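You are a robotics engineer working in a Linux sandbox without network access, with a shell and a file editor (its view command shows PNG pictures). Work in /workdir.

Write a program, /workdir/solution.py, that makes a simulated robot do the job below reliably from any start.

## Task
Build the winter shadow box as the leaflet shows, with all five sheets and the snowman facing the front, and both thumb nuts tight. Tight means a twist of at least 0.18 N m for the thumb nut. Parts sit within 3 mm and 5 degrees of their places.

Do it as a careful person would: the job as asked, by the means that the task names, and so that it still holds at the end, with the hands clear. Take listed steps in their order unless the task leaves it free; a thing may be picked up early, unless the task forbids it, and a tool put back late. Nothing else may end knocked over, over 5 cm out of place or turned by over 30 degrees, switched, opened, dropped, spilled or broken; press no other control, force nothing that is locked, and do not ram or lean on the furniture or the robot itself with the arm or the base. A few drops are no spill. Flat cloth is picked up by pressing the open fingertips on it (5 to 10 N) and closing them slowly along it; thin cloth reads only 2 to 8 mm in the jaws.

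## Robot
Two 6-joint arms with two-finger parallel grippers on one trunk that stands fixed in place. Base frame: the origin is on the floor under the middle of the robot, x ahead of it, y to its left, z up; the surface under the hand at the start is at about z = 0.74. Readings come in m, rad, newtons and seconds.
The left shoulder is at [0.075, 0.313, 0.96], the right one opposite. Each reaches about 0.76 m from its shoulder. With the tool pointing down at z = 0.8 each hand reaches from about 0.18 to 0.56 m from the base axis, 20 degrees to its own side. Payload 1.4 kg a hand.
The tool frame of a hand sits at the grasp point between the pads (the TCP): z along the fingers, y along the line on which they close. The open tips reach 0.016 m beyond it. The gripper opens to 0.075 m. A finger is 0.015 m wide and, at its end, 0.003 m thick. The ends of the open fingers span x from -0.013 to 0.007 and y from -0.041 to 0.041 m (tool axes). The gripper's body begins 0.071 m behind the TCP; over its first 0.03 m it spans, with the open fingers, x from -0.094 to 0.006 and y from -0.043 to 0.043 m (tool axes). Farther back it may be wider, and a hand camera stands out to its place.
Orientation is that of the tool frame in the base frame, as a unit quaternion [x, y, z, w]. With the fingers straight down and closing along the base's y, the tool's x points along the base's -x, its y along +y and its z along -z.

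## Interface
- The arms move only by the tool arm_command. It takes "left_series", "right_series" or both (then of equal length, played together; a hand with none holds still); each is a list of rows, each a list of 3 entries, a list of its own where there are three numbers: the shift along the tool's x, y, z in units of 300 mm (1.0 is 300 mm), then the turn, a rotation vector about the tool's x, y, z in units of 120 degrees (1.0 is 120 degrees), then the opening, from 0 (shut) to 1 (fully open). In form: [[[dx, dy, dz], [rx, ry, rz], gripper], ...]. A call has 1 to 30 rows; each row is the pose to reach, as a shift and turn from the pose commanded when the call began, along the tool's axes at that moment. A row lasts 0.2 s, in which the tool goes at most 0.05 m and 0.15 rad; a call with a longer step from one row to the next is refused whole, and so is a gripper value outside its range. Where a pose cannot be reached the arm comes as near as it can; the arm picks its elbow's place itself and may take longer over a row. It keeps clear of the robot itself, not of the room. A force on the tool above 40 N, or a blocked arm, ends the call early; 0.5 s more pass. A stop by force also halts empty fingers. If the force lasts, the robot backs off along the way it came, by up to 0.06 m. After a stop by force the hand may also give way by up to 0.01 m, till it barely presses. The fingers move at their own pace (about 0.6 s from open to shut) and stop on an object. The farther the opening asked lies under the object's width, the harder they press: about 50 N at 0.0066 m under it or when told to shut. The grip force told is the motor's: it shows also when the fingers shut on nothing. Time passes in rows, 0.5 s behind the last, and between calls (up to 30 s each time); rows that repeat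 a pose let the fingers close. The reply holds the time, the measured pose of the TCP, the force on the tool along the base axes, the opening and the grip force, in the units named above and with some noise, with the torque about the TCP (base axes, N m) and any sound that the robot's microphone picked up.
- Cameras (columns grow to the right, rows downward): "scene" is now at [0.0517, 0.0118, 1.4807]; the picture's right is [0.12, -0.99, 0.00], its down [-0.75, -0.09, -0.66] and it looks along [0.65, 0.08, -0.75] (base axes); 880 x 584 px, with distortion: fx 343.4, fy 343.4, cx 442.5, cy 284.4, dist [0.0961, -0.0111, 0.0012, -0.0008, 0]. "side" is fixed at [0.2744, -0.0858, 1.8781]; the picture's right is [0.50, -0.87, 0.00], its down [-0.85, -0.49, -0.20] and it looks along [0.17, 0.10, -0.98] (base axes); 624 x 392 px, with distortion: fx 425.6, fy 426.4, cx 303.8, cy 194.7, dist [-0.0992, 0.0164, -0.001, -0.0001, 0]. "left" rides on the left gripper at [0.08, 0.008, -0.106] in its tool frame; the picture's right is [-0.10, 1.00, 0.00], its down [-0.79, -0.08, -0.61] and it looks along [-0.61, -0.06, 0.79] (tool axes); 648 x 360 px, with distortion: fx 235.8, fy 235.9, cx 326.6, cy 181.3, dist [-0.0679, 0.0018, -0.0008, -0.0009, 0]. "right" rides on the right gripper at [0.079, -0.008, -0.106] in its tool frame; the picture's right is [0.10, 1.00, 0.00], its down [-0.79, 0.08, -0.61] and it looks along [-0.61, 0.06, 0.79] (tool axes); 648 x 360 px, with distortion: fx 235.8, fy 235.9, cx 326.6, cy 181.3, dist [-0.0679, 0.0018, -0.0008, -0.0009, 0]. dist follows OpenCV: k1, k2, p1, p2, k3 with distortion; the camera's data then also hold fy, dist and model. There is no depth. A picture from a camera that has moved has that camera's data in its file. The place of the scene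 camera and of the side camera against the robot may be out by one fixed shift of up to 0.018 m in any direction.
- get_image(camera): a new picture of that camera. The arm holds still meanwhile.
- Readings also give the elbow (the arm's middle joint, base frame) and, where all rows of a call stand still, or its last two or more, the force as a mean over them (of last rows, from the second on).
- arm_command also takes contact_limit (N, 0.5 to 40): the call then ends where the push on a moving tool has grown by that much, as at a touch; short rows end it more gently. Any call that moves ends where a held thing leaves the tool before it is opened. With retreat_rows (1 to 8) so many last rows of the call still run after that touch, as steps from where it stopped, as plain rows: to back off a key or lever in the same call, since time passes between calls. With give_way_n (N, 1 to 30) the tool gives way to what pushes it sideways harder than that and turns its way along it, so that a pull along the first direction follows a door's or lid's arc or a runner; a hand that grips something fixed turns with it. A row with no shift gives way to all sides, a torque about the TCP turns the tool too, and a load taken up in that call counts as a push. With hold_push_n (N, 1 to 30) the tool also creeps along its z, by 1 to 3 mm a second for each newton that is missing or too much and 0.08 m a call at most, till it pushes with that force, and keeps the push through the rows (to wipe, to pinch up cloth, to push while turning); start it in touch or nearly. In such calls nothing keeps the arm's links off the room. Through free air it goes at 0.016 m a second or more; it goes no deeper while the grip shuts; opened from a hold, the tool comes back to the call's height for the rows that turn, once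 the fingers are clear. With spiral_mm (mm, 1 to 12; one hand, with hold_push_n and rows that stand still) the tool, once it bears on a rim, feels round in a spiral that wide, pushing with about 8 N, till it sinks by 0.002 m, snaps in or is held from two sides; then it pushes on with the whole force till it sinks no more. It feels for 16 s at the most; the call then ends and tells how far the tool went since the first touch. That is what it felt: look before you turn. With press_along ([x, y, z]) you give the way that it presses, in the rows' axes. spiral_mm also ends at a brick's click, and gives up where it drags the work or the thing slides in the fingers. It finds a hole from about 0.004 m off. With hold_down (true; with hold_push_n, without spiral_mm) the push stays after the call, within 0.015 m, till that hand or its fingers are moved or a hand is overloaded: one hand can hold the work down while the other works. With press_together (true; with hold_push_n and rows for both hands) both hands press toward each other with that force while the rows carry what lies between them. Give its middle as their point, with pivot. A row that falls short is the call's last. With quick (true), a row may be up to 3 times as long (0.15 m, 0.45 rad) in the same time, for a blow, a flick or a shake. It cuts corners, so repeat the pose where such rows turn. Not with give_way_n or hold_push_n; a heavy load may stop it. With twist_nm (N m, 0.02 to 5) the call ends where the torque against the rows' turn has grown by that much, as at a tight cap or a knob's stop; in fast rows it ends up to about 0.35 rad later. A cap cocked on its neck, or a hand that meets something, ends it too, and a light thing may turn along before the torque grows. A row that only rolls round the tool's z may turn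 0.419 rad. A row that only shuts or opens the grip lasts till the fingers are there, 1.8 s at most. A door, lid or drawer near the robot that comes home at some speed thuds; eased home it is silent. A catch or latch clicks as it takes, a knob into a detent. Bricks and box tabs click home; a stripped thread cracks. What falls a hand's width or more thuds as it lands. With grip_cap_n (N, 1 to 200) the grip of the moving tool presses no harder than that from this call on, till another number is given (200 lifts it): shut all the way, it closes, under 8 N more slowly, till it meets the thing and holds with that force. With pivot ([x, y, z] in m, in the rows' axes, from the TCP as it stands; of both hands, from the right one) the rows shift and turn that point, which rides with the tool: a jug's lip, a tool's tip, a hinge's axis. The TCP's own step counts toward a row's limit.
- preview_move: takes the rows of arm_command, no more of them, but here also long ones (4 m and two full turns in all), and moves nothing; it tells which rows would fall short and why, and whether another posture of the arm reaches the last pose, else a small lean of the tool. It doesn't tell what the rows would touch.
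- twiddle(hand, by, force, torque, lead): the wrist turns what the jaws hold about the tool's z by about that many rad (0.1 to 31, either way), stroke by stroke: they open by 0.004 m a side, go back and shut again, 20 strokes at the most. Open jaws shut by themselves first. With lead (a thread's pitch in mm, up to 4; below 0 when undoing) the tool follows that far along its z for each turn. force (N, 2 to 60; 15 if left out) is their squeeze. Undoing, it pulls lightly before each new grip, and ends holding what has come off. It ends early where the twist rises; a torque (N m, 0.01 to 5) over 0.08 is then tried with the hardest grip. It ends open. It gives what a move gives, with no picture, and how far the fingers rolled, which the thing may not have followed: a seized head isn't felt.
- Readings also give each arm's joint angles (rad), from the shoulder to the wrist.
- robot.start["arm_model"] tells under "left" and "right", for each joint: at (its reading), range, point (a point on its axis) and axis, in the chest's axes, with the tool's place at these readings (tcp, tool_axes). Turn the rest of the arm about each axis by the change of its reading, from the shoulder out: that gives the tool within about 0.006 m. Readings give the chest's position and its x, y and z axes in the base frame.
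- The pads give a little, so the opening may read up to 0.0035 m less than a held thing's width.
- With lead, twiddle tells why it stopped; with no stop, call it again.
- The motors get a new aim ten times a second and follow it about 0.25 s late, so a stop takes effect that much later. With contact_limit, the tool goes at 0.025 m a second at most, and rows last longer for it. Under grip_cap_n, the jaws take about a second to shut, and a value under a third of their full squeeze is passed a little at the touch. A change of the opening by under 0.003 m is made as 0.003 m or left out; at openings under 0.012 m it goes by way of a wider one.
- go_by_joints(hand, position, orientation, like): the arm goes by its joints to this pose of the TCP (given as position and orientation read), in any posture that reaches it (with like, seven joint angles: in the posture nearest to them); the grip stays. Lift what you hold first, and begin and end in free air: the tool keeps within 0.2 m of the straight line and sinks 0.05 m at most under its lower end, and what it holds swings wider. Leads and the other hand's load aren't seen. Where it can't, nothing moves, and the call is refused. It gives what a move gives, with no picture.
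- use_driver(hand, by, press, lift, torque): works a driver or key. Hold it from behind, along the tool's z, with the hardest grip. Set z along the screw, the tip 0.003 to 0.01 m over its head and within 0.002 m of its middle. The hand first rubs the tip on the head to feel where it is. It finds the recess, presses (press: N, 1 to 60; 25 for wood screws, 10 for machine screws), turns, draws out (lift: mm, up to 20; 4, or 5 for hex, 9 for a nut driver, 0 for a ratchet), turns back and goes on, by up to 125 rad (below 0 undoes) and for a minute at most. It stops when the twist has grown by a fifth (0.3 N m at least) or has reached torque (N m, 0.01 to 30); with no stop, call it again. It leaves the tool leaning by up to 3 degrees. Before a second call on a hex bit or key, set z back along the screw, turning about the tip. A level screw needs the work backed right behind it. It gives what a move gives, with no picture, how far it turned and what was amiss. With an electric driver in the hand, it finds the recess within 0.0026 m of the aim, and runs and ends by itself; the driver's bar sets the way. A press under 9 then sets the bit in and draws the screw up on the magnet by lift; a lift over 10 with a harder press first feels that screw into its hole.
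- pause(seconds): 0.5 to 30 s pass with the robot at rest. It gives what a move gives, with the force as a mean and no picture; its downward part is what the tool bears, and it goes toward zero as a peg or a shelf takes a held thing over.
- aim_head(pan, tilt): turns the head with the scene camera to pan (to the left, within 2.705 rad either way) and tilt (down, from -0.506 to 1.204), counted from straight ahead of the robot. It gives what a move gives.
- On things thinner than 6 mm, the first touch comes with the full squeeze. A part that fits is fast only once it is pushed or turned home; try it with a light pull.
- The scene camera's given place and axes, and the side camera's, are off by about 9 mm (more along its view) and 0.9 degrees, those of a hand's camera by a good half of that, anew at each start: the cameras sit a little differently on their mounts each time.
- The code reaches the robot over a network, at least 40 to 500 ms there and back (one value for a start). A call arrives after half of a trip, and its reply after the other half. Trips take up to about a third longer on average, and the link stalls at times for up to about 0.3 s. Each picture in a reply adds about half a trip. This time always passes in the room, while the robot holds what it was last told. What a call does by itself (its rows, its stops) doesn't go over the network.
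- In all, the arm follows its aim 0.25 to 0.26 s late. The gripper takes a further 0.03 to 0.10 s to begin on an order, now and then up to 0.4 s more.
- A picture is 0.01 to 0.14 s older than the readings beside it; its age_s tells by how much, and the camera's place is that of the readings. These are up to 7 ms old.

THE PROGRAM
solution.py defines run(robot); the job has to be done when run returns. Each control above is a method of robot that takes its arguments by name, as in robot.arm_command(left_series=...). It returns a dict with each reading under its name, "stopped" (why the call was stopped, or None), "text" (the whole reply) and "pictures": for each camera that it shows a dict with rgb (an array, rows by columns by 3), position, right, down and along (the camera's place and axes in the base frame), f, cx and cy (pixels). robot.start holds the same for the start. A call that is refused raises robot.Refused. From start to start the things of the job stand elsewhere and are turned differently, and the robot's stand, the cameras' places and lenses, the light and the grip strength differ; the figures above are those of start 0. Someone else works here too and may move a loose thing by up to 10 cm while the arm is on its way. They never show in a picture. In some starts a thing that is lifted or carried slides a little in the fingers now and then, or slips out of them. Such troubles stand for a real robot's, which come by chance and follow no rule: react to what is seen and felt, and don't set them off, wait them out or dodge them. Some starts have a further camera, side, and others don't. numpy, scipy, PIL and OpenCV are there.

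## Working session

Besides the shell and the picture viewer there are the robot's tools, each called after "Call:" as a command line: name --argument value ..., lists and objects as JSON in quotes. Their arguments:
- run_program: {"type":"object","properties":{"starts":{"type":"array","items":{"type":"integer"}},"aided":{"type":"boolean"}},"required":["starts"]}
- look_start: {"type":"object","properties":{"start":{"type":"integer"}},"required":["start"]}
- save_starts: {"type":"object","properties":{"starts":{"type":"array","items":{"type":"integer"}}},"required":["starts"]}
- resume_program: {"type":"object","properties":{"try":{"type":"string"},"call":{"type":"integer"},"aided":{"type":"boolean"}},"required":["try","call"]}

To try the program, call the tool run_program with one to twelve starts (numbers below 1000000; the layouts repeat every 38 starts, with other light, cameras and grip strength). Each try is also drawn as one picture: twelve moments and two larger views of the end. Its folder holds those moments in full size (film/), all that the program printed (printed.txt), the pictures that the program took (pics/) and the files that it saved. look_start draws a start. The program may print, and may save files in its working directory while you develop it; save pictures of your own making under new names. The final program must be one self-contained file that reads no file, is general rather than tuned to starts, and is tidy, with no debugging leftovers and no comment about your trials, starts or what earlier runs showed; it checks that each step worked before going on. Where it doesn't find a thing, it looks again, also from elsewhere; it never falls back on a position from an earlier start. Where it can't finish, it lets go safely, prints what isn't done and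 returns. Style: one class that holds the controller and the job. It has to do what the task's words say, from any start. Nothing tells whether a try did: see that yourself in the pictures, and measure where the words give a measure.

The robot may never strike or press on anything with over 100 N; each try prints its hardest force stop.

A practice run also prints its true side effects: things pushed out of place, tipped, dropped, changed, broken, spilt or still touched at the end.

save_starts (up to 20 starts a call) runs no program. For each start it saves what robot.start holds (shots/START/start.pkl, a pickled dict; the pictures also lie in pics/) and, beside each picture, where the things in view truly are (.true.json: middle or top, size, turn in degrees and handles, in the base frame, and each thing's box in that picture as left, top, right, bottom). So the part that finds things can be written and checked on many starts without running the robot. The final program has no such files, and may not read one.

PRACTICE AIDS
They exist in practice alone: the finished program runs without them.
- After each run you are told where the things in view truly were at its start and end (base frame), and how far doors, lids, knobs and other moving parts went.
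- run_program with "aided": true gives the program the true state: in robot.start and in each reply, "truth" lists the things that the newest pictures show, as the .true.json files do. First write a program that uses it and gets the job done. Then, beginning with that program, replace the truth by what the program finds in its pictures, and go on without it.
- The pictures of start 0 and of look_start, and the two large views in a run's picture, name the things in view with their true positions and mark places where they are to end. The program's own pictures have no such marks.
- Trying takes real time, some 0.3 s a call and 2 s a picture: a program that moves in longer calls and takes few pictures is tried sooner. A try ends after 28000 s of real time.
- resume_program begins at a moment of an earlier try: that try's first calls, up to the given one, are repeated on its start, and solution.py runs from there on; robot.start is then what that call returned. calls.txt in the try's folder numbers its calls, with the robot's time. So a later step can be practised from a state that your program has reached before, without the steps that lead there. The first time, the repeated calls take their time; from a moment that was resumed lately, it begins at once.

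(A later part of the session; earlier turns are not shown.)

```bash
cd /workdir && cat src/g_find.py src/h_plan.py
```

```text
    # ------------------------------------------------------------ finding things

    def find_box(self, view):
        """Searches a whole view for the box, by the board's colour and then by the edges."""
        maps, guess = colour_maps(view), pose((0.5, 0.0, self.table))
        for span, count, turn in ((0.3, 31, 0.12), (0.03, 13, 0.025)):
            poses = scatter(guess[:3, 3], span, count, [rz(k * turn) @ guess[:3, :3] for k in range(-5, 6)])
            guess = poses[paint_scores(view, maps, BOX_PAINT, poses).argmax()]
        best = fit_box(view, guess, moved_solids(guess, FRAME_SOLIDS + BOARD_SOLIDS), 0.07)
        if best.match < 0.55 or best.count < 200:
            return False
        self.state[48:] = *best.pose[:2, 3], heading(best.pose)
        self.doubt[48:], self.doubt[:, 48:] = 0, 0
        self.loosen_box(0.02, 0.03)
        return True

    def ground(self, points, radius, on_roof):
        """The height of what lies under each point; not a number where a step is too near to stand on."""
        x, y = apply(inv(self.box), points)[..., :2].T
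        height = np.full(np.shape(x), np.nan if on_roof else 0.0)
        for _, low, high in (ROOF_PLACE,) if on_roof else (BOARD_SOLIDS[0], FRAME_SOLIDS[0]):
            out = np.maximum(np.maximum(low[0] - x, x - high[0]), np.maximum(low[1] - y, y - high[1]))
            height = np.where(out < 0.002, high[2], np.where(out < radius, np.nan, height))
        return self.table + height

    def seek(self, view, part, allowed):
        """Poses at which a part's colours show in a view, the best first; allowed(points) bounds the search."""
        maps, found, spots = colour_maps(view), [], []
        key = next(iter(part.paint))
        middle = np.mean(part.paint[key][:, :3], 0)
        stances = [([np.eye(3)], 0.0)]
        if part.lying:
            stances.append(([rz(a * DEG) @ ry(part.lying[0]) for a in range(0, 360, 15)], part.lying[1]))
        pixels = peaks(maps[key], 0.004 * view.focus[0] / (view.pose[2, 3] - self.table), 0.08, 60)
        for pixel, on_roof in itertools.product(pixels, {False, "roof" in self.done}):
            spot = at_height(view, pixel, self.table + (ROOF_TOP if on_roof else BOARD_TOP) + middle[2])
            if not allowed(spot[None])[0] or any(np.linalg.norm(spot - other) < 0.015 for other in spots):
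                continue
            spots.append(spot)
            for turns, lift in stances:
                poses = np.vstack([scatter(spot - R @ middle, 0.02, 11, [R]) for R in turns])
                for _ in range(2):
                    poses[:, 2, 3] = lift + self.ground(poses[:, :3, 3] + poses[:, :3, 2] * part.waist, 0.008, on_roof)
                    real, poses = np.isfinite(poses[:, 2, 3]), np.nan_to_num(poses)
                    scores = paint_scores(view, maps, part.paint, poses) * (real & allowed(poses[:, :3, 3]))
                    best = poses[scores.argmax()]
                    poses = scatter(best[:3, 3], 0.004, 9, [rz(a * DEG) @ best[:3, :3] for a in (0, -4, 4, -8, 8)])
                if scores.max() > 0.4:
                    found.append(SimpleNamespace(colour=scores.max(), pose=best))
        return sorted(found, key=lambda hit: -hit.colour)

    def spot(self, view, part, allowed, solids):
        """Like seek, with each pose fitted to the edges and rated by both."""
        hits = self.seek(view, part, allowed)[:6]
        for hit in hits:
            turns = range(0, 180, 12) if part is ROOF else (0,)
            fit = max((self.fit_resting([view], part, hit.pose @ pose(R=rz(a * DEG)), solids) for a in turns),
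                      key=lambda fit: fit.match)
            shown = fit.count / len(part.outline(apply(inv(fit.pose), view.pose[:3, 3])))
            hit.pose, hit.match, hit.merit = fit.pose, fit.match, fit.match * hit.colour * min(1.0, 2 * shown)
            hit.shown = shown  # DBG
        return sorted(hits, key=lambda hit: -hit.merit)

    @staticmethod
    def fit_resting(views, part, T, solids):
        """Fits a part that rests on something, and so keeps its height and its stance."""
        up, steps, handicap = 0.0025 if views[0].camera in SIDE else 0.001, (0, -0.003, 0.003), 0.04
        searches = [(9, 7, 5, 3, 2, 2), (5, 4, 3, 2, 2), (2, 2, 2, 2)]
        if part is ROOF:
            doubt, searches, shifts = [0.004, 0.004, up, 0.005, 0.005, 0.2], [(8, 6, 4, 3, 2, 2)], []
        elif part.sheet:
            doubt, searches, handicap = [0.002, 0.008, up, 0.003, 0.03, 0.01], [(6, 4, 3, 2, 2), (3, 2, 2)], 0.15
            shifts = [pose((x, 0, 0), ry(lean)) for x in steps for lean in (0, -0.08, 0.08)]
        elif lies(T):
            doubt = [up, 0.004, 0.004, 0.2, 0.02, 1e-4]
            shifts = [pose((0, y, z), rx((y - top) / part.height)) for y, top, z in itertools.product(steps, repeat=3)]
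        else:
            doubt, shifts = [0.004, 0.004, up, 0.005, 0.005, 1e-4], [pose((x, y, 0)) for x in steps for y in steps]

        def best(starts, searches):
            return max((fit_pose(views, part.outline, start, doubt, solids, part.own, reaches)
                        for start in starts for reaches in searches), key=lambda fit: fit.match)

        fit = best([T], searches)
        if shifts and fit.match < 0.85 and views[0].camera in SIDE:
            other = best([T @ shift for shift in shifts[1:]], searches if part.sheet else [(3, 2, 2)])
            if other.match > fit.match + handicap:
                return other
        return fit

    def in_reach_zone(self, points):
        """Where loose things may be: on the table in front of the leaflet, but not among the sheets in the rack."""
        x, y, _ = apply(inv(self.box), points).T
        rack = (np.abs(y - RAILS_Y) < 0.09) & (x > RAILS_X[0] - 0.02) & (x < BOARD_HIGH[0])
        return (points[:, 0] > 0.16) & (points[:, 0] < self.back) & (np.abs(y) < 0.6) & ~rack

    def unclaimed(self, name):
        """A test for the places at which a thing may be: not where another thing or a ring is known to be."""
        others = self.things.keys() - {name}
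        solids = [piece for other in others for piece in moved_solids(self.where(other), PARTS[other].solids)]
        if name in NUTS:
            solids.append(solid((-20, -20, 0), (20, 20, 30), self.box @ pose(np.r_[RINGS["fir"], 0])))

        def allowed(points):
            good = self.in_reach_zone(points)
            for frame, low, high in solids:
                local = apply(inv(frame), np.c_[points[:, :2], np.full(len(points), frame[2, 3] + 0.004)])
                gap = np.linalg.norm(np.maximum(np.maximum(low - local, local - high), 0), axis=1)
                good &= (gap > 0.006) | (points[:, 2] > apply(frame, [low, high])[:, 2].max() - 0.002)
            return good

        return allowed

    def overview(self, pan=0.0):
        """A picture from the head, with its pose corrected by the box."""
        if abs(self.reading["head pan, tilt"][0] - pan) + abs(self.reading["head pan, tilt"][1] - 1.0) > 0.03:
            self.note(self.robot.aim_head(pan=pan, tilt=1.0))
        view = self.snap("scene")
        view.anchored = self.sight_box(view)
        return view

    def find_sheets(self, view):
        """Tells the sheets in the rails apart by the colour of their top bars."""
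        maps, names, places = colour_maps(view), list(SLOTS), [self.box @ T for T in RAILS]
        shares = np.array([[bar_colours(view, maps, name, T).mean() for T in places] for name in names])
        rails = list(max(itertools.permutations(range(5)), key=lambda order: shares[range(5), order].sum()))
        print("DBG sheets", rails, shares[range(5), rails])
        if shares[range(5), rails].min() < 0.25:
            return False
        for name, rail in zip(names, rails):
            self.put(name, places[rail])
        return True

    def sheet_shows(self, name, yaw, shifts):
        """Looks from close by whether a sheet stands where it is noted, or at one of some shifts along its foot."""
        T, view = self.where(name), self.close_view(name, yaw, 50 * DEG, 0.24)
        maps = colour_maps(view)
        fits = [self.fit_resting([view], PARTS[name], T @ pose((0, y, 0)), self.solids(name)) for y in shifts]
        best = max(fits, key=lambda fit: fit.match * min(fit.count, 25)
                   * (0.5 + min(0.3, bar_colours(view, maps, name, fit.pose).min())))
        print("DBG shows", name, round(best.match, 2), best.count, bar_colours(view, maps, name, best.pose) * 100, self.dbg_error(name, best.pose))
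        self.put(name, best.pose)
        return best.match > 0.45 and bar_colours(view, maps, name, best.pose).min() > 0.12

    def find_sheet(self, name):
        """Looks for a sheet in its slot and in the free rails."""
        last, others = self.things[name].pose, [self.things[other].pose for other in SLOTS.keys() - {name}]
        for T in sorted(RAILS + SEATS[name], key=lambda T: np.linalg.norm((T - last)[:2, 3])):
            if not any((np.abs(other - T)[:2, 3] < [0.012, 0.07]).all() for other in others):
                self.put(name, self.box @ T)
                shifts = [0.0] if T is SEATS[name][0] else np.arange(-45, 46, 15) * MM
                if self.sheet_shows(name, -10 * DEG, shifts) and self.sheet_shows(name, -50 * DEG, [0.0]):
                    return
        self.put(name, self.box @ last)
        raise Trouble(f"the {name} sheet stands neither in the rails nor in its slot")

    def find_in(self, view, name):
        """Looks for a loose thing anywhere in a view, and notes its place if it shows clearly."""
        hits = self.spot(view, PARTS[name], self.unclaimed(name), self.solids(name))
        print("DBG find", name, view.camera, [(round(h.colour,2), round(h.match,2), round(h.shown,2), lies(h.pose)) for h in hits[:3]])
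        if name in NUTS and name in self.things:
            hits.sort(key=lambda hit: (hit.merit < 0.6, np.linalg.norm(hit.pose[:3, 3] - self.where(name)[:3, 3])))
        if not hits or hits[0].merit < (0.34 if name in FIGURES else 0.6):
            return False
        self.put(name, hits[0].pose)
        if name == "snowman":
            self.face_known = False
        return True

    def find(self, *names):
        """Finds these things and all lost ones: from the head, then with the hands parked, then with their cameras."""
        self.lost += [name for name in names if name not in self.lost]
        for name in SLOTS.keys() & self.lost:
            self.find_sheet(name)
            self.lost.remove(name)

        def search(view):
            self.lost = [name for name in self.lost if not self.find_in(view, name)]
            return not self.lost

        if not self.lost or search(self.overview()):
            return
        for hand in SIDE:
            self.park(hand)
        if search(self.overview(-0.25)):
            return
        for hand, y, turn in (("right", -0.2, 0), ("right", -0.16, 40), ("right", -0.42, 0), ("left", 0.05, -30),
                              ("left", 0.25, 0)):
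            view = self.look_at(hand, apply(self.box, (-0.06, y, 0.03)), turn * DEG, 65 * DEG, 0.3)
            self.sight_box(view)
            self.park(hand)
            if search(view):
                return
        raise Trouble(f"the {self.lost[0]} is nowhere to be seen")

    def refit(self, name, view):
        """Corrects a resting thing's pose by a close view. Tells whether it still is about where it was."""
        part, T, solids = PARTS[name], self.where(name), self.solids(name)
        fit = self.fit_resting([view], part, T, solids)
        if fit.match < 0.75 and not part.sheet:
            free = self.unclaimed(name)
            hits = self.spot(view, part, lambda at: free(at) & (np.linalg.norm(at - T[:3, 3], axis=1) < 0.06), solids)
            if hits and hits[0].match > fit.match + 0.03:
                fit = SimpleNamespace(pose=closest_twin(part, hits[0].pose, T), match=hits[0].match, count=fit.count)
        print("DBG refit", name, round(fit.match,2), fit.count, (fit.pose[:3,3]-T[:3,3])*1000, self.dbg_error(name, fit.pose))
        painted = name in FIGURES and paint_scores(view, colour_maps(view), part.paint, fit.pose[None])[0] > 0.55
        if fit.match < (0.45 if painted else 0.6) or fit.count < (15 if part.sheet else 25):
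            return False
        self.put(name, self.grounded(part, fit.pose, view.pose[:3, 3]))
        return True

    def grounded(self, part, T, eye, heights=(0.0, BOARD_TOP, FLOOR_TOP, WALL_TOP, ROOF_TOP, THREAD_TOP)):
        """T moved along the line of sight to the nearest height at which the part can rest."""
        lift = part.lying[1] if part.lying and lies(T) else 0.0
        drop = min(self.table + lift + np.array(heights) - T[2, 3], key=abs)
        sight = apply(T, (0, 0, part.waist)) - eye
        return pose(sight * drop / sight[2]) @ T if abs(drop) < 0.0045 and unit(sight)[2] < -0.3 else T

    def refit_held(self, name, *views, resting=False):
        """Corrects the pose of a held thing, which may have slid or turned between the pads.

        One view hardly tells how far off a nut is. While it rests on something, its height settles that;
        in the air it is taken to stay as it is, or else to have slid downward.
        """
        part, T, hand = PARTS[name], self.where(name), self.things[name].hand
        tool, solids = self.tool(hand), self.solids(name)
        pinch = pose(apply(tool, PINCH), rz(heading(tool, 1) - math.pi / 2))
        back, shifts = inv(pinch) @ T, [np.zeros(3)]
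        if part is NUT:
            doubt = [0.003 if resting else 0.0006, 0.001, 0.0002 if resting else 0.003, 0.03, 0.1, 0.03]
        elif name in FIGURES:
            doubt, sight = [0.005, 0.001, 0.005, 0.03, 0.1, 0.03], unit(apply(inv(pinch), views[0].pose[:3, 3]))
            shifts += [0.005 * sight, -0.005 * sight]
        else:
            doubt = [0.003, 0.001, 0.003, 0.01, 0.1, 0.01]

        def outline(eye):
            return moved(back, part.outline(apply(inv(back), eye)))

        def merit(fit):
            change = untwist(inv(pinch) @ fit.pose)
            return fit.match - 0.3 * abs(change[4]) - 2 * abs(change[0])

        def best(shifts):
            return max((fit_pose(views, outline, pinch @ pose(shift, ry(turn)), doubt, solids,
                                 moved_solids(back, part.own), reaches)
                        for shift in shifts for turn in (0, -0.1, 0.1, -0.25, 0.25)
                        for reaches in ((8, 6, 4, 3, 2, 2), (3, 2, 2))), key=merit)

        fit = best(shifts)
        if part.sheet and fit.match < 0.8:
            fit = max(fit, best([(x * MM, 0, 0) for x in (-36, -18, 18, 36)]), key=merit)
        if part is NUT and fit.match < 0.8 and not resting:
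            fit = max(fit, best([(x * MM, 0, z * MM) for x in (-3, 0, 3) for z in (-4, -8)]), key=merit)
        change = untwist(inv(pinch) @ fit.pose)
        print("DBG held", name, "resting" if resting else "", round(fit.match,2), fit.count, change*1000, self.dbg_error(name, fit.pose @ back))
        if fit.match < 0.6 or fit.count < 20:
            return False
        if part is not NUT or resting or np.linalg.norm(change * [1, 1, 1, 0, 0.02, 0]) > 0.0015:
            self.put(name, fit.pose @ back, hand)
        return True

    def read_face(self, view, span=100 * DEG):
        """Turns the snowman's noted pose to where it faces, if its face shows within span of the camera's bearing."""
        T = self.where("snowman")
        eye = apply(inv(T), view.pose[:3, 3])
        turns = math.atan2(eye[1], eye[0]) + np.arange(-span, span, DEG)
        red, green, blue = np.log(cv2.GaussianBlur(view.rgb.astype(np.float32), (0, 0), 0.7) + 10).transpose(2, 0, 1)
        disc = cv2.getStructuringElement(cv2.MORPH_ELLIPSE, (int(0.006 * view.focus[0] / np.linalg.norm(eye)) | 1,) * 2)
        merit = 1.0
        for dots, image, shares, least in ((NOSE, red - blue, [0.25] * 4, 0.0),
                                           (BUTTONS_AND_EYES, -green, [0.5, 0.5, 0.15, 0.15], 0.03)):
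            points = np.vstack([dots @ rz(turn).T for turn in turns])
            shown = ~SNOWMAN.hidden(points * [1.05, 1.05, 1], eye) & in_sight(view, apply(T, points))
            pixels = project(view, apply(T, points)).astype(np.float32)
            values = cv2.remap(cv2.morphologyEx(image, cv2.MORPH_TOPHAT, disc), pixels[None], None, cv2.INTER_CUBIC)
            merit = merit * np.sqrt(least + (values[0].clip(0) * shown).reshape(len(turns), -1) @ shares)
        print("DBG face", merit.max().round(2), round(turns[merit.argmax()] / DEG))
        if merit.max() < 0.11:
            return False
        peak = np.maximum(merit - 0.6 * merit.max(), 0) * (np.abs(turns - turns[merit.argmax()]) < 20 * DEG)
        self.put("snowman", T @ pose(R=rz(np.average(turns, weights=peak))))
        self.face_known = True
        print("DBG face turn", self.dbg_error("snowman"))
        return True

    def close_view(self, name, yaw=None, elevation=55 * DEG, reach=0.17):
        """A picture of a thing from close by, taken with the nearer hand."""
        point = apply(self.where(name), (0, 0, PARTS[name].waist))
        hand = "left" if point[1] > 0.1 else "right"
        self.park(OTHER[hand])
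        if yaw is None:
            yaw = math.atan2(point[1] - SIDE[hand] * SHOULDER[1], point[0])
        view = self.look_at(hand, point, yaw, elevation, reach, (name,))
        self.sight_box(view)
        return view

    def inspect(self, name, *viewpoint):
        """Looks at a thing from close by. Tells whether it was where it should be."""
        view = self.close_view(name, *viewpoint)
        found = self.refit(name, view)
        if found and name == "snowman" and not lies(self.where(name)):
            self.read_face(view)
        return found

    def examine(self, name):
        """Makes sure of a loose thing's pose. A snowman whose face shows from no side is turned away from the robot."""
        faceless = 0
        for yaw in (None, 70 * DEG, -70 * DEG, 105 * DEG, -105 * DEG):
            if not self.inspect(name, yaw):
                self.find(name)
            elif name != "snowman" or self.face_known or lies(self.where(name)):
                return
            else:
                faceless += 1
        if faceless < 3 or lies(self.where(name)):
            raise Trouble(f"the {name} cannot be made out")
        self.put(name, pose(self.where(name)[:3, 3]))
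        self.face_known = True

    # ------------------------------------------------------------ planning

    def where(self, name):
        thing = self.things[name]
        return (self.box if thing.hand is None else self.tool(thing.hand)) @ thing.pose

    def put(self, name, T, hand=None):
        """Notes where a thing is: against the box, or against the hand that holds it."""
        self.things[name] = SimpleNamespace(pose=inv(self.box if hand is None else self.tool(hand)) @ T, hand=hand)

    def held(self, hand):
        return next((name for name, thing in self.things.items() if thing.hand == hand), None)

    def solids(self, *skipped, fixed=(*FRAME_SOLIDS, *BOARD_SOLIDS)):
        """The box, the board and all known things."""
        solids = moved_solids(self.box, fixed)
        for name in self.things.keys() - set(skipped):
            solids += moved_solids(self.where(name), PARTS[name].solids)
        return solids

    def obstacles(self, *skipped):
        """The solids, the studs and rings, the table, the robot's chest, and the zone in which the leaflet stands."""
        fittings = [solid((x - r, y - r, 0), (x + r, y + r, top), self.box, 1) for places, r, top in
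                    ((STUDS, 0.003, STUD_TOP), (RINGS.values(), 0.016, RING_TOP)) for x, y in places]
        return self.solids(*skipped) + fittings + BODY + [
            solid((-1, -1, 0), (2, 1, self.table), scale=1),
            solid((min(self.back, 1), -1, 0), (2, 1, self.table + 0.3), scale=1)]

    def surroundings(self, hand):
        """All that a hand must keep clear of, with the other arm as it stands."""
        other = OTHER[hand]
        joints = skeleton(other, self.joints(other))[1]
        arm = [solid((-45,) * 3, (45,) * 3, pose(p)) for p in np.linspace(joints[2], joints[3], 4)]
        return self.obstacles(self.held(hand)) + arm + [solid((-100, -50, -220), (110, 50, 20), self.tool(other))]

    def clearance(self, hand, q, opening, solids, load=None):
        """The gap that the arm leaves at true joint angles q; load holds points that ride with the tool."""
        T, joints, _ = skeleton(hand, q)
        points, room = hand_points(hand, round(opening / MM))
        if load is not None:
            points, room = np.vstack([points, load]), np.r_[room, np.zeros(len(load))]
        links = np.vstack([np.linspace(joints[2], joints[3], 5), joints[4]])
        points, room = apply(self.mount(hand), np.vstack([apply(T, points), links])), np.r_[room, [0.045] * 6]
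        solids = near(points[:-3] if joints[3, 2] > 0.95 else points, solids, 0.03)
        return min(0.03, distance(points, room, solids)) if solids else 0.03

    def load(self, hand):
        name = self.held(hand)
        return name and solid_points(moved_solids(self.things[name].pose, PARTS[name].solids))

    def room_at(self, hand, poses, opening, solids):
        """The least of the clearances at some tool poses; far below zero if one is out of reach."""
        if min(self.reserve(hand, T) for T in poses) < 0:
            return -1.0
        return min(self.clearance(hand, self.solve(hand, T), opening, solids) for T in poses)

    def within_reach(self, hand, T):
        """T, with the fingers leaning ahead as far as the wrist needs to get there."""
        pinch = apply(T, PINCH)
        across = unit(np.cross(pinch - SHOULDER * [1, SIDE[hand], 1], [0, 0, 1]))
        poses = [pose(pinch, rotv(lean * DEG * across) @ T[:3, :3]) @ pose(-PINCH) for lean in range(0, 26, 2)]
        return next((T for T in poses if self.reserve(hand, T) > 0.03), poses[-1])

    def leg(self, hand, a, b, straight, shares):
        """Joint angles at some shares of the way from a to b, going by the joints or on a straight line."""
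        if not straight:
            return [a + (b - a) * share for share in shares]
        A, B = forward(hand, a), forward(hand, b)
        shift, spin = B[:3, 3] - A[:3, 3], logm(A[:3, :3].T @ B[:3, :3])
        return [inverse(hand, pose(A[:3, 3] + share * shift, A[:3, :3] @ rotv(share * spin))) for share in shares]

    def route(self, hand, goal, margin):
        """The legs of a way to a tool pose that keeps a margin wherever its ends allow it."""
        solids, load, opening = self.surroundings(hand), self.load(hand), self.opening(hand)
        first, last = self.joints(hand), self.solve(hand, goal)
        ends = [(q, self.clearance(hand, q, opening, solids, load)) for q in (first, last)]

        def free(a, b, straight=False):
            for q in self.leg(hand, a, b, straight, np.linspace(0, 1, 2 + int(length(a, b) / 0.012))):
                needed = min(gap - 0.002 + (0.0 if straight else 0.15 * length(q, end)) for end, gap in ends)
                if self.clearance(hand, q, opening, solids, load) < min(margin, needed):
                    return False
            return True

        def exits(q):
            T = self.tool(hand, q)
            poses = [shifted(T, dz=up) @ pose((0, 0, -back)) for up, back in
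                     ((0.04, 0), (0, 0.05), (0.04, 0.04), (0.08, 0), (0.06, 0.1), (0.14, 0), (0.13, 0.08))]
            ways = [self.solve(hand, T) for T in poses if self.reserve(hand, T) > 0]
            return [q] + [way for way in ways if free(q, way, True)]

        if free(first, last):
            return [(first, last, False)]
        outs, ins = exits(first), exits(last)
        for a, b in sorted(itertools.product(outs, ins), key=lambda pair: length(first, *pair, last)):
            if free(a, b):
                return [(first, a, True), (a, b, False), (b, last, True)]
        vias = [(first + last) / 2 + self.random.normal([0, -0.35, -0.1, 0, 0, 0], 0.3) for _ in range(40)]
        for via in sorted(vias, key=lambda via: length(first, via, last)) + [self.solve(hand, self.home(hand))]:
            if slack(via) > 0.1 and self.clearance(hand, via, opening, solids, load) > margin:
                a, b = (next((q for q in side[::-1][:4] if free(q, via)), None) for side in (outs, ins))
                if a is not None and b is not None:
                    return [(first, a, True), (a, via, False), (via, b, False), (b, last, True)]
        return None

    def travel(self, hand, goal):
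        """Moves a hand through free air to a pose."""
        for _ in range(3):
            legs = self.route(hand, goal, 0.018) or self.route(hand, goal, 0.007)
            if not legs:
                break
            pace, path = 0.03 if self.held(hand) else 0.05, [legs[0][0]]
            for a, b, straight in (leg for leg in legs if length(*leg[:2]) > 0):
                count = 2 + int(max(length(a, b) * (1.6 if straight else 1.0), np.abs(b - a).max() / 2) / pace)
                path += self.leg(hand, a, b, straight, eased(count))
            if self.drive({hand: path[1:] + path[-1:]}):
                return
            aside = self.solve(hand, shifted(self.tool(hand), 0.01, 0.02 * SIDE[hand], 0.02))
            if self.clearance(hand, aside, self.opening(hand), self.surroundings(hand), self.load(hand)) > 0.007:
                self.drive({hand: [aside] * 2})
        raise Blocked(f"the {hand} hand finds no free way to {goal[:3, 3].round(3)}")

    def home(self, hand):
        return pose((0.24, 0.42 * SIDE[hand], self.table + 0.27), aim(0.4 * SIDE[hand]))

    def park(self, hand):
        if np.linalg.norm(self.tool(hand)[:3, 3] - self.home(hand)[:3, 3]) > 0.03:
            self.travel(hand, self.home(hand))

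    def viewpoint(self, hand, point, yaw, elevation, reach, below=12 * DEG):
        """A tool pose from which the camera sees a point from that direction, below the middle of its picture."""
        R = aim(yaw, 90 * DEG - elevation - 37.7 * DEG + below)
        sight = rz(yaw) @ [math.cos(elevation), 0, -math.sin(elevation)]
        return pose(point - reach * sight - R @ self.eye(hand)[:3, 3], R)

    def look_at(self, hand, point, yaw=0.0, elevation=55 * DEG, reach=0.19, skipped=()):
        """Brings a hand's camera as near to the wished viewpoint as is free, and looks through the open fingers."""
        solids, screens = self.surroundings(hand), self.solids(*skipped)
        choices = itertools.product(np.arange(-6, 7) * 20 * DEG, np.array([0, -12, 12, -24, 24]) * DEG,
                                    (0, 0.04, 0.09, 0.15))
        for turn, rise, back in sorted(choices, key=lambda c: abs(c[0]) + 1.5 * abs(c[1]) + 6 * c[2]):
            T = self.viewpoint(hand, point, yaw + turn, elevation + rise, reach + back)
            if self.room_at(hand, [T], JAW, solids) > 0.02:
                sight = np.linspace(point, (T @ self.eye(hand))[:3, 3], 30)[2:]
                if distance(sight, 0.0, screens) > 0.004:
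                    self.travel(hand, T)
                    if self.arms[hand].jaw < JAW:
                        self.grip(hand, JAW)
                    return self.snap(hand)
        raise Blocked(f"the {hand} hand cannot look at {point.round(3)}")
```

```bash
cd /workdir && cat src/i_handle.py
```

```text
    # ------------------------------------------------------------ picking and placing

    def grasps(self, name, at):
        """Ways to grip a thing that is at a given pose: a cost, the tool's pose, and the width between the pads.

        A way costs the more, the more it is like one that has been tried on the thing before.
        """
        part, circle_yaws, along, up = PARTS[name], np.arange(-12, 12) * 15 * DEG, 0.0, 0.0
        if part.sheet:
            ways = [(heading(at) + s * 90 * DEG, part.width, 0.0) for s in (1, -1)]
            pitches, along = {25: 0.0, 35: 0.1, 15: 0.2, 45: 0.5}, 0.01
        elif part is ROOF:
            ways = [(heading(at) + k * 90 * DEG, 18 * MM if k % 2 else 34.4 * MM, 0.3 * (k % 2)) for k in range(4)]
            pitches = {15: 0.0, 25: 0.05, 0: 0.1, 35: 0.3}
        elif part is NUT:
            ways = [(yaw, part.width, 0.0) for yaw in circle_yaws]
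            pitches = {0: 0.0, 15: 0.1, 28: 0.2, -15: 0.3, -28: 0.3, 40: 0.5, 47: 1.2}
        elif lies(at):
            ways = [(heading(at, 2) + (turn + skew) * DEG, part.width + abs(skew) * 0.3 * MM, abs(skew) / 10)
                    for turn in (0, 180) for skew in (0, -20, 20)]
            pitches, up = dict.fromkeys((44, 39, 24, 12, 0, -15, -30), 0.0), 0.0015
        else:
            ways = [(yaw, part.width, 1.0 if part is SNOWMAN and abs(math.sin(yaw - heading(at))) > 0.85 else 0.0)
                    for yaw in circle_yaws]
            pitches = {25: 0.0, 35: 0.05, 12: 0.05, 45: 0.3, 0: 0.2}
        waist = apply(at, (0, along, part.waist)) + [0, 0, up]
        grasps = [(cost + extra, pose(waist + [0, 0, 0.003 * (part is NUT and pitch != 0)], aim(yaw, pitch * DEG))
                   @ pose(-PINCH), width) for yaw, width, cost in ways for pitch, extra in pitches.items()]
        tried = [T for other, T in self.tried if other == name and np.linalg.norm(T[:3, 3] - waist) < 0.03]
        return [(cost + sum(max(0.0, 0.6 - np.linalg.norm(logm(T[:3, :3].T @ old[:3, :3]))) for old in tried), T, width)
                for cost, T, width in grasps]

    @staticmethod
    def backed(T, gap):
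        """The tool pose drawn back from T, both upward and along the fingers."""
        return pose(gap * unit(np.array([0, 0, 1.0]) - T[:3, 2])) @ T

    def rate(self, hand, poses, width, solids):
        """The cost of using a hand at these poses with a thing between its pads, and the opening to use there."""
        reserve = min(self.reserve(hand, T) for T in poses)
        for gap in (0.018, 0.011) if reserve > 0 else ():
            room = self.room_at(hand, poses, width + gap, solids)
            if room > 0.0015:
                q = self.solve(hand, poses[0])
                stretch = max(0.0, 0.9 - q[2]) + 0.1 * abs(q[5]) + 0.3 * max(0.0, abs(q[4] - math.pi / 2) - 0.7)
                cramp = 3 * max(0.0, 0.15 - reserve) + 100 * max(0.0, 0.006 - room) + 30 * (0.018 - gap)
                return stretch + cramp, width + gap
        return math.inf, None

    def plan(self, name, at, goals, rise=0.03, first_fit=False):
        """The cheapest way to carry a thing from a pose to one of some goals with one grip.

        A goal is a cost, a pose, and whether the thing may be turned about the upright there.
        """
        best, part = SimpleNamespace(cost=math.inf), PARTS[name]
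        obstacles = self.obstacles(name)
        for (cost, T, width), hand in itertools.product(sorted(self.grasps(name, at), key=lambda g: g[0]), SIDE):
            if cost >= best.cost or self.reserve(hand, T) < 0:
                continue
            pick_cost, opening = None, None
            for goal_cost, goal, end in sorted(self.endings(hand, part, inv(at) @ T, goals), key=lambda e: e[0])[:12]:
                if pick_cost is None:
                    poses = [T, self.backed(T, 0.025), self.backed(T, 0.05), shifted(T, dz=0.03)]
                    pick_cost, opening = self.rate(hand, poses, width, obstacles)
                if cost + pick_cost + goal_cost >= best.cost:
                    break
                end_cost, release = self.rate(hand, [end, self.backed(end, 0.04), shifted(end, dz=rise)],
                                              width - 0.004, obstacles)
                if cost + pick_cost + goal_cost + end_cost < best.cost:
                    best = SimpleNamespace(
                        cost=cost + pick_cost + goal_cost + end_cost, hand=hand, grasp=inv(at) @ T, width=width,
                        opening=opening, goal=inv(self.box) @ goal, release=release, rise=rise, final=False)
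                    if first_fit:
                        return best
        return best if best.cost < math.inf else None

    def endings(self, hand, part, grasp, goals):
        """The poses of thing and tool, within a hand's reach, in which a grasp can end at the goals."""
        for cost, goal, any_turn in goals:
            R = goal[:3, :3] @ grasp[:3, :3]
            if abs(R[2, 1]) > 0.12:
                continue
            pitch = math.atan2(-R[2, 0], -R[2, 2])
            lean = 0.0 if lies(goal) else max(0.0, -38 * DEG - pitch)
            least, most = (-5, 30) if part is NUT and goal[2, 3] > self.table + WALL_TOP else (-62, 50)
            if not least * DEG < pitch < most * DEG:
                continue
            stance = pose((0, 0, 12.6 * MM * math.sin(lean)), rotv(-lean * R[:, 1]) @ goal[:3, :3])
            for turn in np.arange(18) * 20 * DEG if any_turn else (0.0,):
                T = pose(goal[:3, 3], rz(turn)) @ stance
                if self.reserve(hand, T @ grasp) > 0:
                    askew = abs(wrap(heading(T) - math.pi)) if part is SNOWMAN and self.face_known else 0.0
                    yield cost + 3 * lean + 0.1 * abs(self.solve(hand, T @ grasp)[5]) + 0.5 * askew, T, T @ grasp

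    def take(self, name, plan):
        """Grips a thing as planned, looking at it on the way, and lifts it."""
        hand, part = plan.hand, PARTS[name]
        self.park(OTHER[hand])
        self.grip(hand, plan.opening)
        expected = self.where(name)
        self.tried.append((name, expected @ plan.grasp))
        self.travel(hand, self.backed(expected @ plan.grasp, 0.05))
        for gap in (0.022, 0.0):
            view = self.snap(hand)
            if not self.refit(name, view):
                raise Moved(name)
            change = untwist(inv(expected) @ self.where(name))
            if np.linalg.norm(change[:3]) > 0.009 or np.linalg.norm(change[3:]) > 0.2:
                self.tried.pop()
                raise Moved()
            goal = self.level(self.where(name) @ plan.grasp, expected @ plan.grasp)
            miss = self.approach(hand, self.backed(goal, gap), 0.0023 + gap / 4)
        print("DBG at grasp", untwist(inv(goal) @ self.tool(hand))*1000)
        width = self.grip(hand, 0.0, 50) if miss < 0.0045 else 0.0
        print("DBG gripped", width, untwist(inv(goal) @ self.tool(hand))*1000)
        if not plan.width - 0.0037 < width < plan.width + 0.003 and not (name in FIGURES and 0.02 < width < 0.033):
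            self.grip(hand, plan.opening)
            self.straight(hand, self.backed(goal, 0.05))
            raise Moved(name)
        grip = inv(self.tool(hand)) @ self.where(name)
        waist = apply(grip, (0, 0, part.waist))
        if part.sheet:
            square = rotv(np.cross(grip[:3, 0], [0, np.sign(grip[1, 0]), 0]))
            grip = pose(waist, square) @ pose(-waist) @ grip
        grip[1, 3] -= waist[1]
        plan.origin, self.arms[hand].plan = self.things[name].pose, plan
        self.put(name, self.tool(hand) @ grip, hand)
        if not part.own:
            self.refit_held(name, self.snap(hand), resting=True)
        self.straight(hand, shifted(self.tool(hand), dz=0.03), 0.006)

    def approach(self, hand, goal, tolerance):
        """Moves the fingers forward to a pose, coming again while they end beside it. Tells how far off they end."""
        aimed = goal
        for k in range(4):
            if k:
                self.straight(hand, self.backed(aimed, 0.02), 0.008)
            self.straight(hand, aimed, 0.006)
            miss = apply(goal, PINCH) - apply(self.tool(hand), PINCH)
            print("DBG approach", miss*1000)
            if np.linalg.norm(miss * [1, 1, 0.6]) < tolerance:
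                break
            aimed = pose(0.4 * miss.clip(-0.005, 0.005)) @ aimed
        return np.linalg.norm(miss)

    @staticmethod
    def level(T, planned):
        """T with the planned tilt: turned from the plan about the upright alone."""
        turn = heading(T, 1) - heading(planned, 1)
        return pose(apply(T, PINCH), rz(turn) @ planned[:3, :3]) @ pose(-PINCH)

    def fetch(self, name, make_plan):
        """Takes a thing in hand by a plan that is made anew whenever the thing turns out to be elsewhere."""
        for _ in range(6):
            plan = make_plan()
            if plan is None:
                raise Trouble(f"no hand can carry the {name} from where it is")
            print("DBG plan", name, round(plan.cost,2), plan.hand, round(plan.opening,3), plan.goal[:3,3]*1000, dbg_angles(self.where(name) @ plan.grasp), dbg_angles(plan.goal @ plan.grasp))
            try:
                self.take(name, plan)
                return plan
            except Moved as moved:
                if moved.args:
                    self.find(name)
                if moved.args and name not in SLOTS:
                    self.examine(name)
        raise Trouble(f"the {name} cannot be gripped")

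    def tool_over(self, name, plan, height):
        """The tool pose that holds a thing at some height over its goal."""
        part, grip, goal = PARTS[name], self.things[name].pose, self.box @ plan.goal
        if not part.own and not (name == "snowman" and plan.final):
            goal = closest_twin(part, goal, goal @ plan.grasp @ grip)
        return shifted(goal, dz=height) @ inv(grip)

    def hover(self, name, plan, height, exact=True):
        """Carries a held thing to a small height over its goal, and looks how it sits in the hand."""
        hand = plan.hand
        self.travel(hand, self.tool_over(name, plan, plan.rise))
        view = self.look_from_hand(hand)
        from_head = [self.overview()] if name in SLOTS else []
        self.refit_held(name, view, *(other for other in from_head if other.anchored))
        self.straight(hand, self.tool_over(name, plan, height), 0.005)
        if exact:
            self.settle(hand, self.tool_over(name, plan, height), self.things[name].pose[:3, 3])
        print("DBG hover", untwist(inv(self.box @ plan.goal) @ self.where(name))*1000)

    def lower(self, name, plan, height, force, step=0.004):
        """Lowers a held thing to some height over its goal. Tells how far above that it has stopped."""
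        self.straight(plan.hand, self.tool_over(name, plan, height), step, force=[0, 0, -force])
        print("DBG lowered", untwist(inv(self.box @ plan.goal) @ self.where(name))*1000)
        return self.height(name, plan) - height

    def height(self, name, plan):
        return self.where(name)[2, 3] - (self.box @ plan.goal)[2, 3]

    def rest_and_measure(self, name, plan, spots):
        """Rests a held thing on the freest of some spots, where a picture shows exactly how it sits in the hand."""
        hand, obstacles = plan.hand, self.obstacles(name)
        rests = [SimpleNamespace(**{**vars(plan), "goal": spot}) for spot in spots]
        rest = max(rests, key=lambda rest: self.room_at(
            hand, [self.tool_over(name, rest, height) for height in (0, plan.rise)], self.opening(hand), obstacles))
        self.hover(name, rest, 0.008, exact=False)
        self.lower(name, rest, -0.003, 1.0)
        view = self.look_from_hand(hand)
        level = rest.goal[2, 3]
        T = self.grounded(PARTS[name], view.error @ self.where(name), apply(view.error, view.pose[:3, 3]), [level])
        T[2, 3] = self.table + level
        self.put(name, inv(view.error) @ T, hand)
        self.refit_held(name, view, resting=True)
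        print("DBG rested", (view.error @ self.where(name))[2, 3] * 1000 - 871, (view.error @ self.where(name) - self.where(name))[:3, 3] * 1000)
        self.straight(hand, self.within_reach(hand, self.tool_over(name, rest, plan.rise)), 0.006)

    def look_from_hand(self, hand):
        """A view whose pose is reckoned from the joints; its error is the move to where the box shows it to be."""
        view = self.snap(hand)
        anchored, seen = self.sight_box(view), view.pose
        view.pose = self.tool(hand) @ self.eye(hand)
        view.error = seen @ inv(view.pose) if anchored else np.eye(4)
        return view

    def seen_at(self, name, plan, height):
        """Looks whether a held thing is down to some height over its goal and has not been tipped in the fingers."""
        view = self.look_from_hand(plan.hand)
        self.refit_held(name, view)
        T = inv(self.box @ pose(plan.goal[:3, 3])) @ view.error @ self.where(name)
        print("DBG seen height", T[:3, 3] * 1000, round(math.acos(min(1, T[2, 2])) / DEG))
        return T[2, 2] > math.cos(9 * DEG) and T[2, 3] < height

    def insert(self, name, plan, above, below, tolerance, looks_right=lambda: True):
        """Lowers a held thing between two heights over its seat, again and a little aside while it stops too high."""
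        goal, count = plan.goal, 20 if name in NUTS else 8
        for radius, angle in [(0, 0)] * 2 + [(0.9 * math.sqrt(k), 2.4 * k) for k in range(1, count)]:
            plan.goal = shifted(goal, radius * MM * math.cos(angle), radius * MM * math.sin(angle))
            self.hover(name, plan, above)
            if self.lower(name, plan, below, 2.5) < tolerance and looks_right():
                plan.goal = goal
                return
            lift = above - min(below, self.height(name, plan))
            self.straight(plan.hand, shifted(self.tool(plan.hand), dz=lift), 0.005)
        raise Trouble(f"the {name} does not go into its place")

    def let_go(self, hand, opening, back=0.045):
        name, here = self.held(hand), self.tool(hand)
        self.straight(hand, here)
        if name:
            self.put(name, self.where(name))
        self.grip(hand, opening)
        self.straight(hand, self.backed(here, back), 0.008)

    def free_spots(self, name):
        """Places on the board with room round them, each with a cost."""
        solids = self.solids(name, fixed=FRAME_SOLIDS[1:])
        places = [(x, y) for x in range(-96, 30, 15) for y in (131, *range(-340, -130, 15))] + [(-98, 0)]
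        spots = []
        for x, y in places:
            T = self.box @ pose((x * MM, y * MM, BOARD_TOP))
            gap = distance(apply(T, [(0, 0, 0.005), (0, 0, 0.02)]), 0.0, solids)
            if gap > 0.036 and (name in NUTS or y):
                spots.append((20 * max(0.0, 0.07 - gap) + np.linalg.norm(T[:2, 3] - self.where(name)[:2, 3]), T))
        spaced = []
        for cost, T in sorted(spots, key=lambda spot: spot[0]):
            if all(np.linalg.norm(T - other) > 0.03 for _, other in spaced):
                spaced.append((cost, T))
        return spaced

    def plan_aside(self, name, good=lambda T: True):
        """A plan that stands a thing on a free spot that is good; failing that, one that lays it down handier."""
        at, part, spots = self.where(name), PARTS[name], self.free_spots(name)
        plans = (self.plan(name, at, [(cost, T, True)]) for cost, T in spots if good(T))
        best = min(itertools.islice(filter(None, plans), 3), key=lambda plan: plan.cost, default=None)
        if best or not lies(at):
            return best
        for (_, spot), turn in itertools.product(spots, (150, 180, 120, 210, 240)):
            R = rz(turn * DEG - heading(at, 2)) @ at[:3, :3]
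            T = pose(spot[:3, 3] + np.r_[-R[:2, 2] * part.height / 2, part.lying[1]], R)
            if distance(solid_points(moved_solids(T, part.solids)), 0.0, self.solids(name, fixed=FRAME_SOLIDS)) > 0.015:
                plan = self.plan(name, at, [(0.0, T, False)])
                if plan and self.plan(name, T, [(0.0, spot, True)], first_fit=True):
                    return plan
        return None

    def set_aside(self, name, plan):
        """Puts a held thing down at its plan's goal, and looks how it has come to rest."""
        self.hover(name, plan, 0.008, exact=False)
        self.lower(name, plan, 0.0, 1.0)
        self.let_go(plan.hand, plan.release)
        if not lies(plan.goal):
            self.put(name, self.box @ pose((*plan.goal[:2, 3], BOARD_TOP), rz(heading(plan.goal))))
        self.examine(name)

    def bring(self, name, seats, rise):
        """Takes a thing in a grip that serves for one of its seats, first putting it aside as often as that needs.

        The seats are poses against the box.
        """
        def to_seat(at, first_fit=False):
            goals = [(0.0, self.box @ seat, name != "snowman" and not PARTS[name].own) for seat in seats]
            return self.plan(name, at, goals, rise=rise, first_fit=first_fit)

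        def make_plan():
            plan = None if lies(self.where(name)) else to_seat(self.where(name))
            if plan:
                plan.final = True
            return plan or self.plan_aside(name, lambda T: to_seat(T @ pose(R=rz(math.pi)), True))

        for _ in range(5):
            plan = self.fetch(name, make_plan)
            if plan.final:
                return plan
            self.set_aside(name, plan)
        raise Trouble(f"the {name} cannot be brought into a grip that serves")
```

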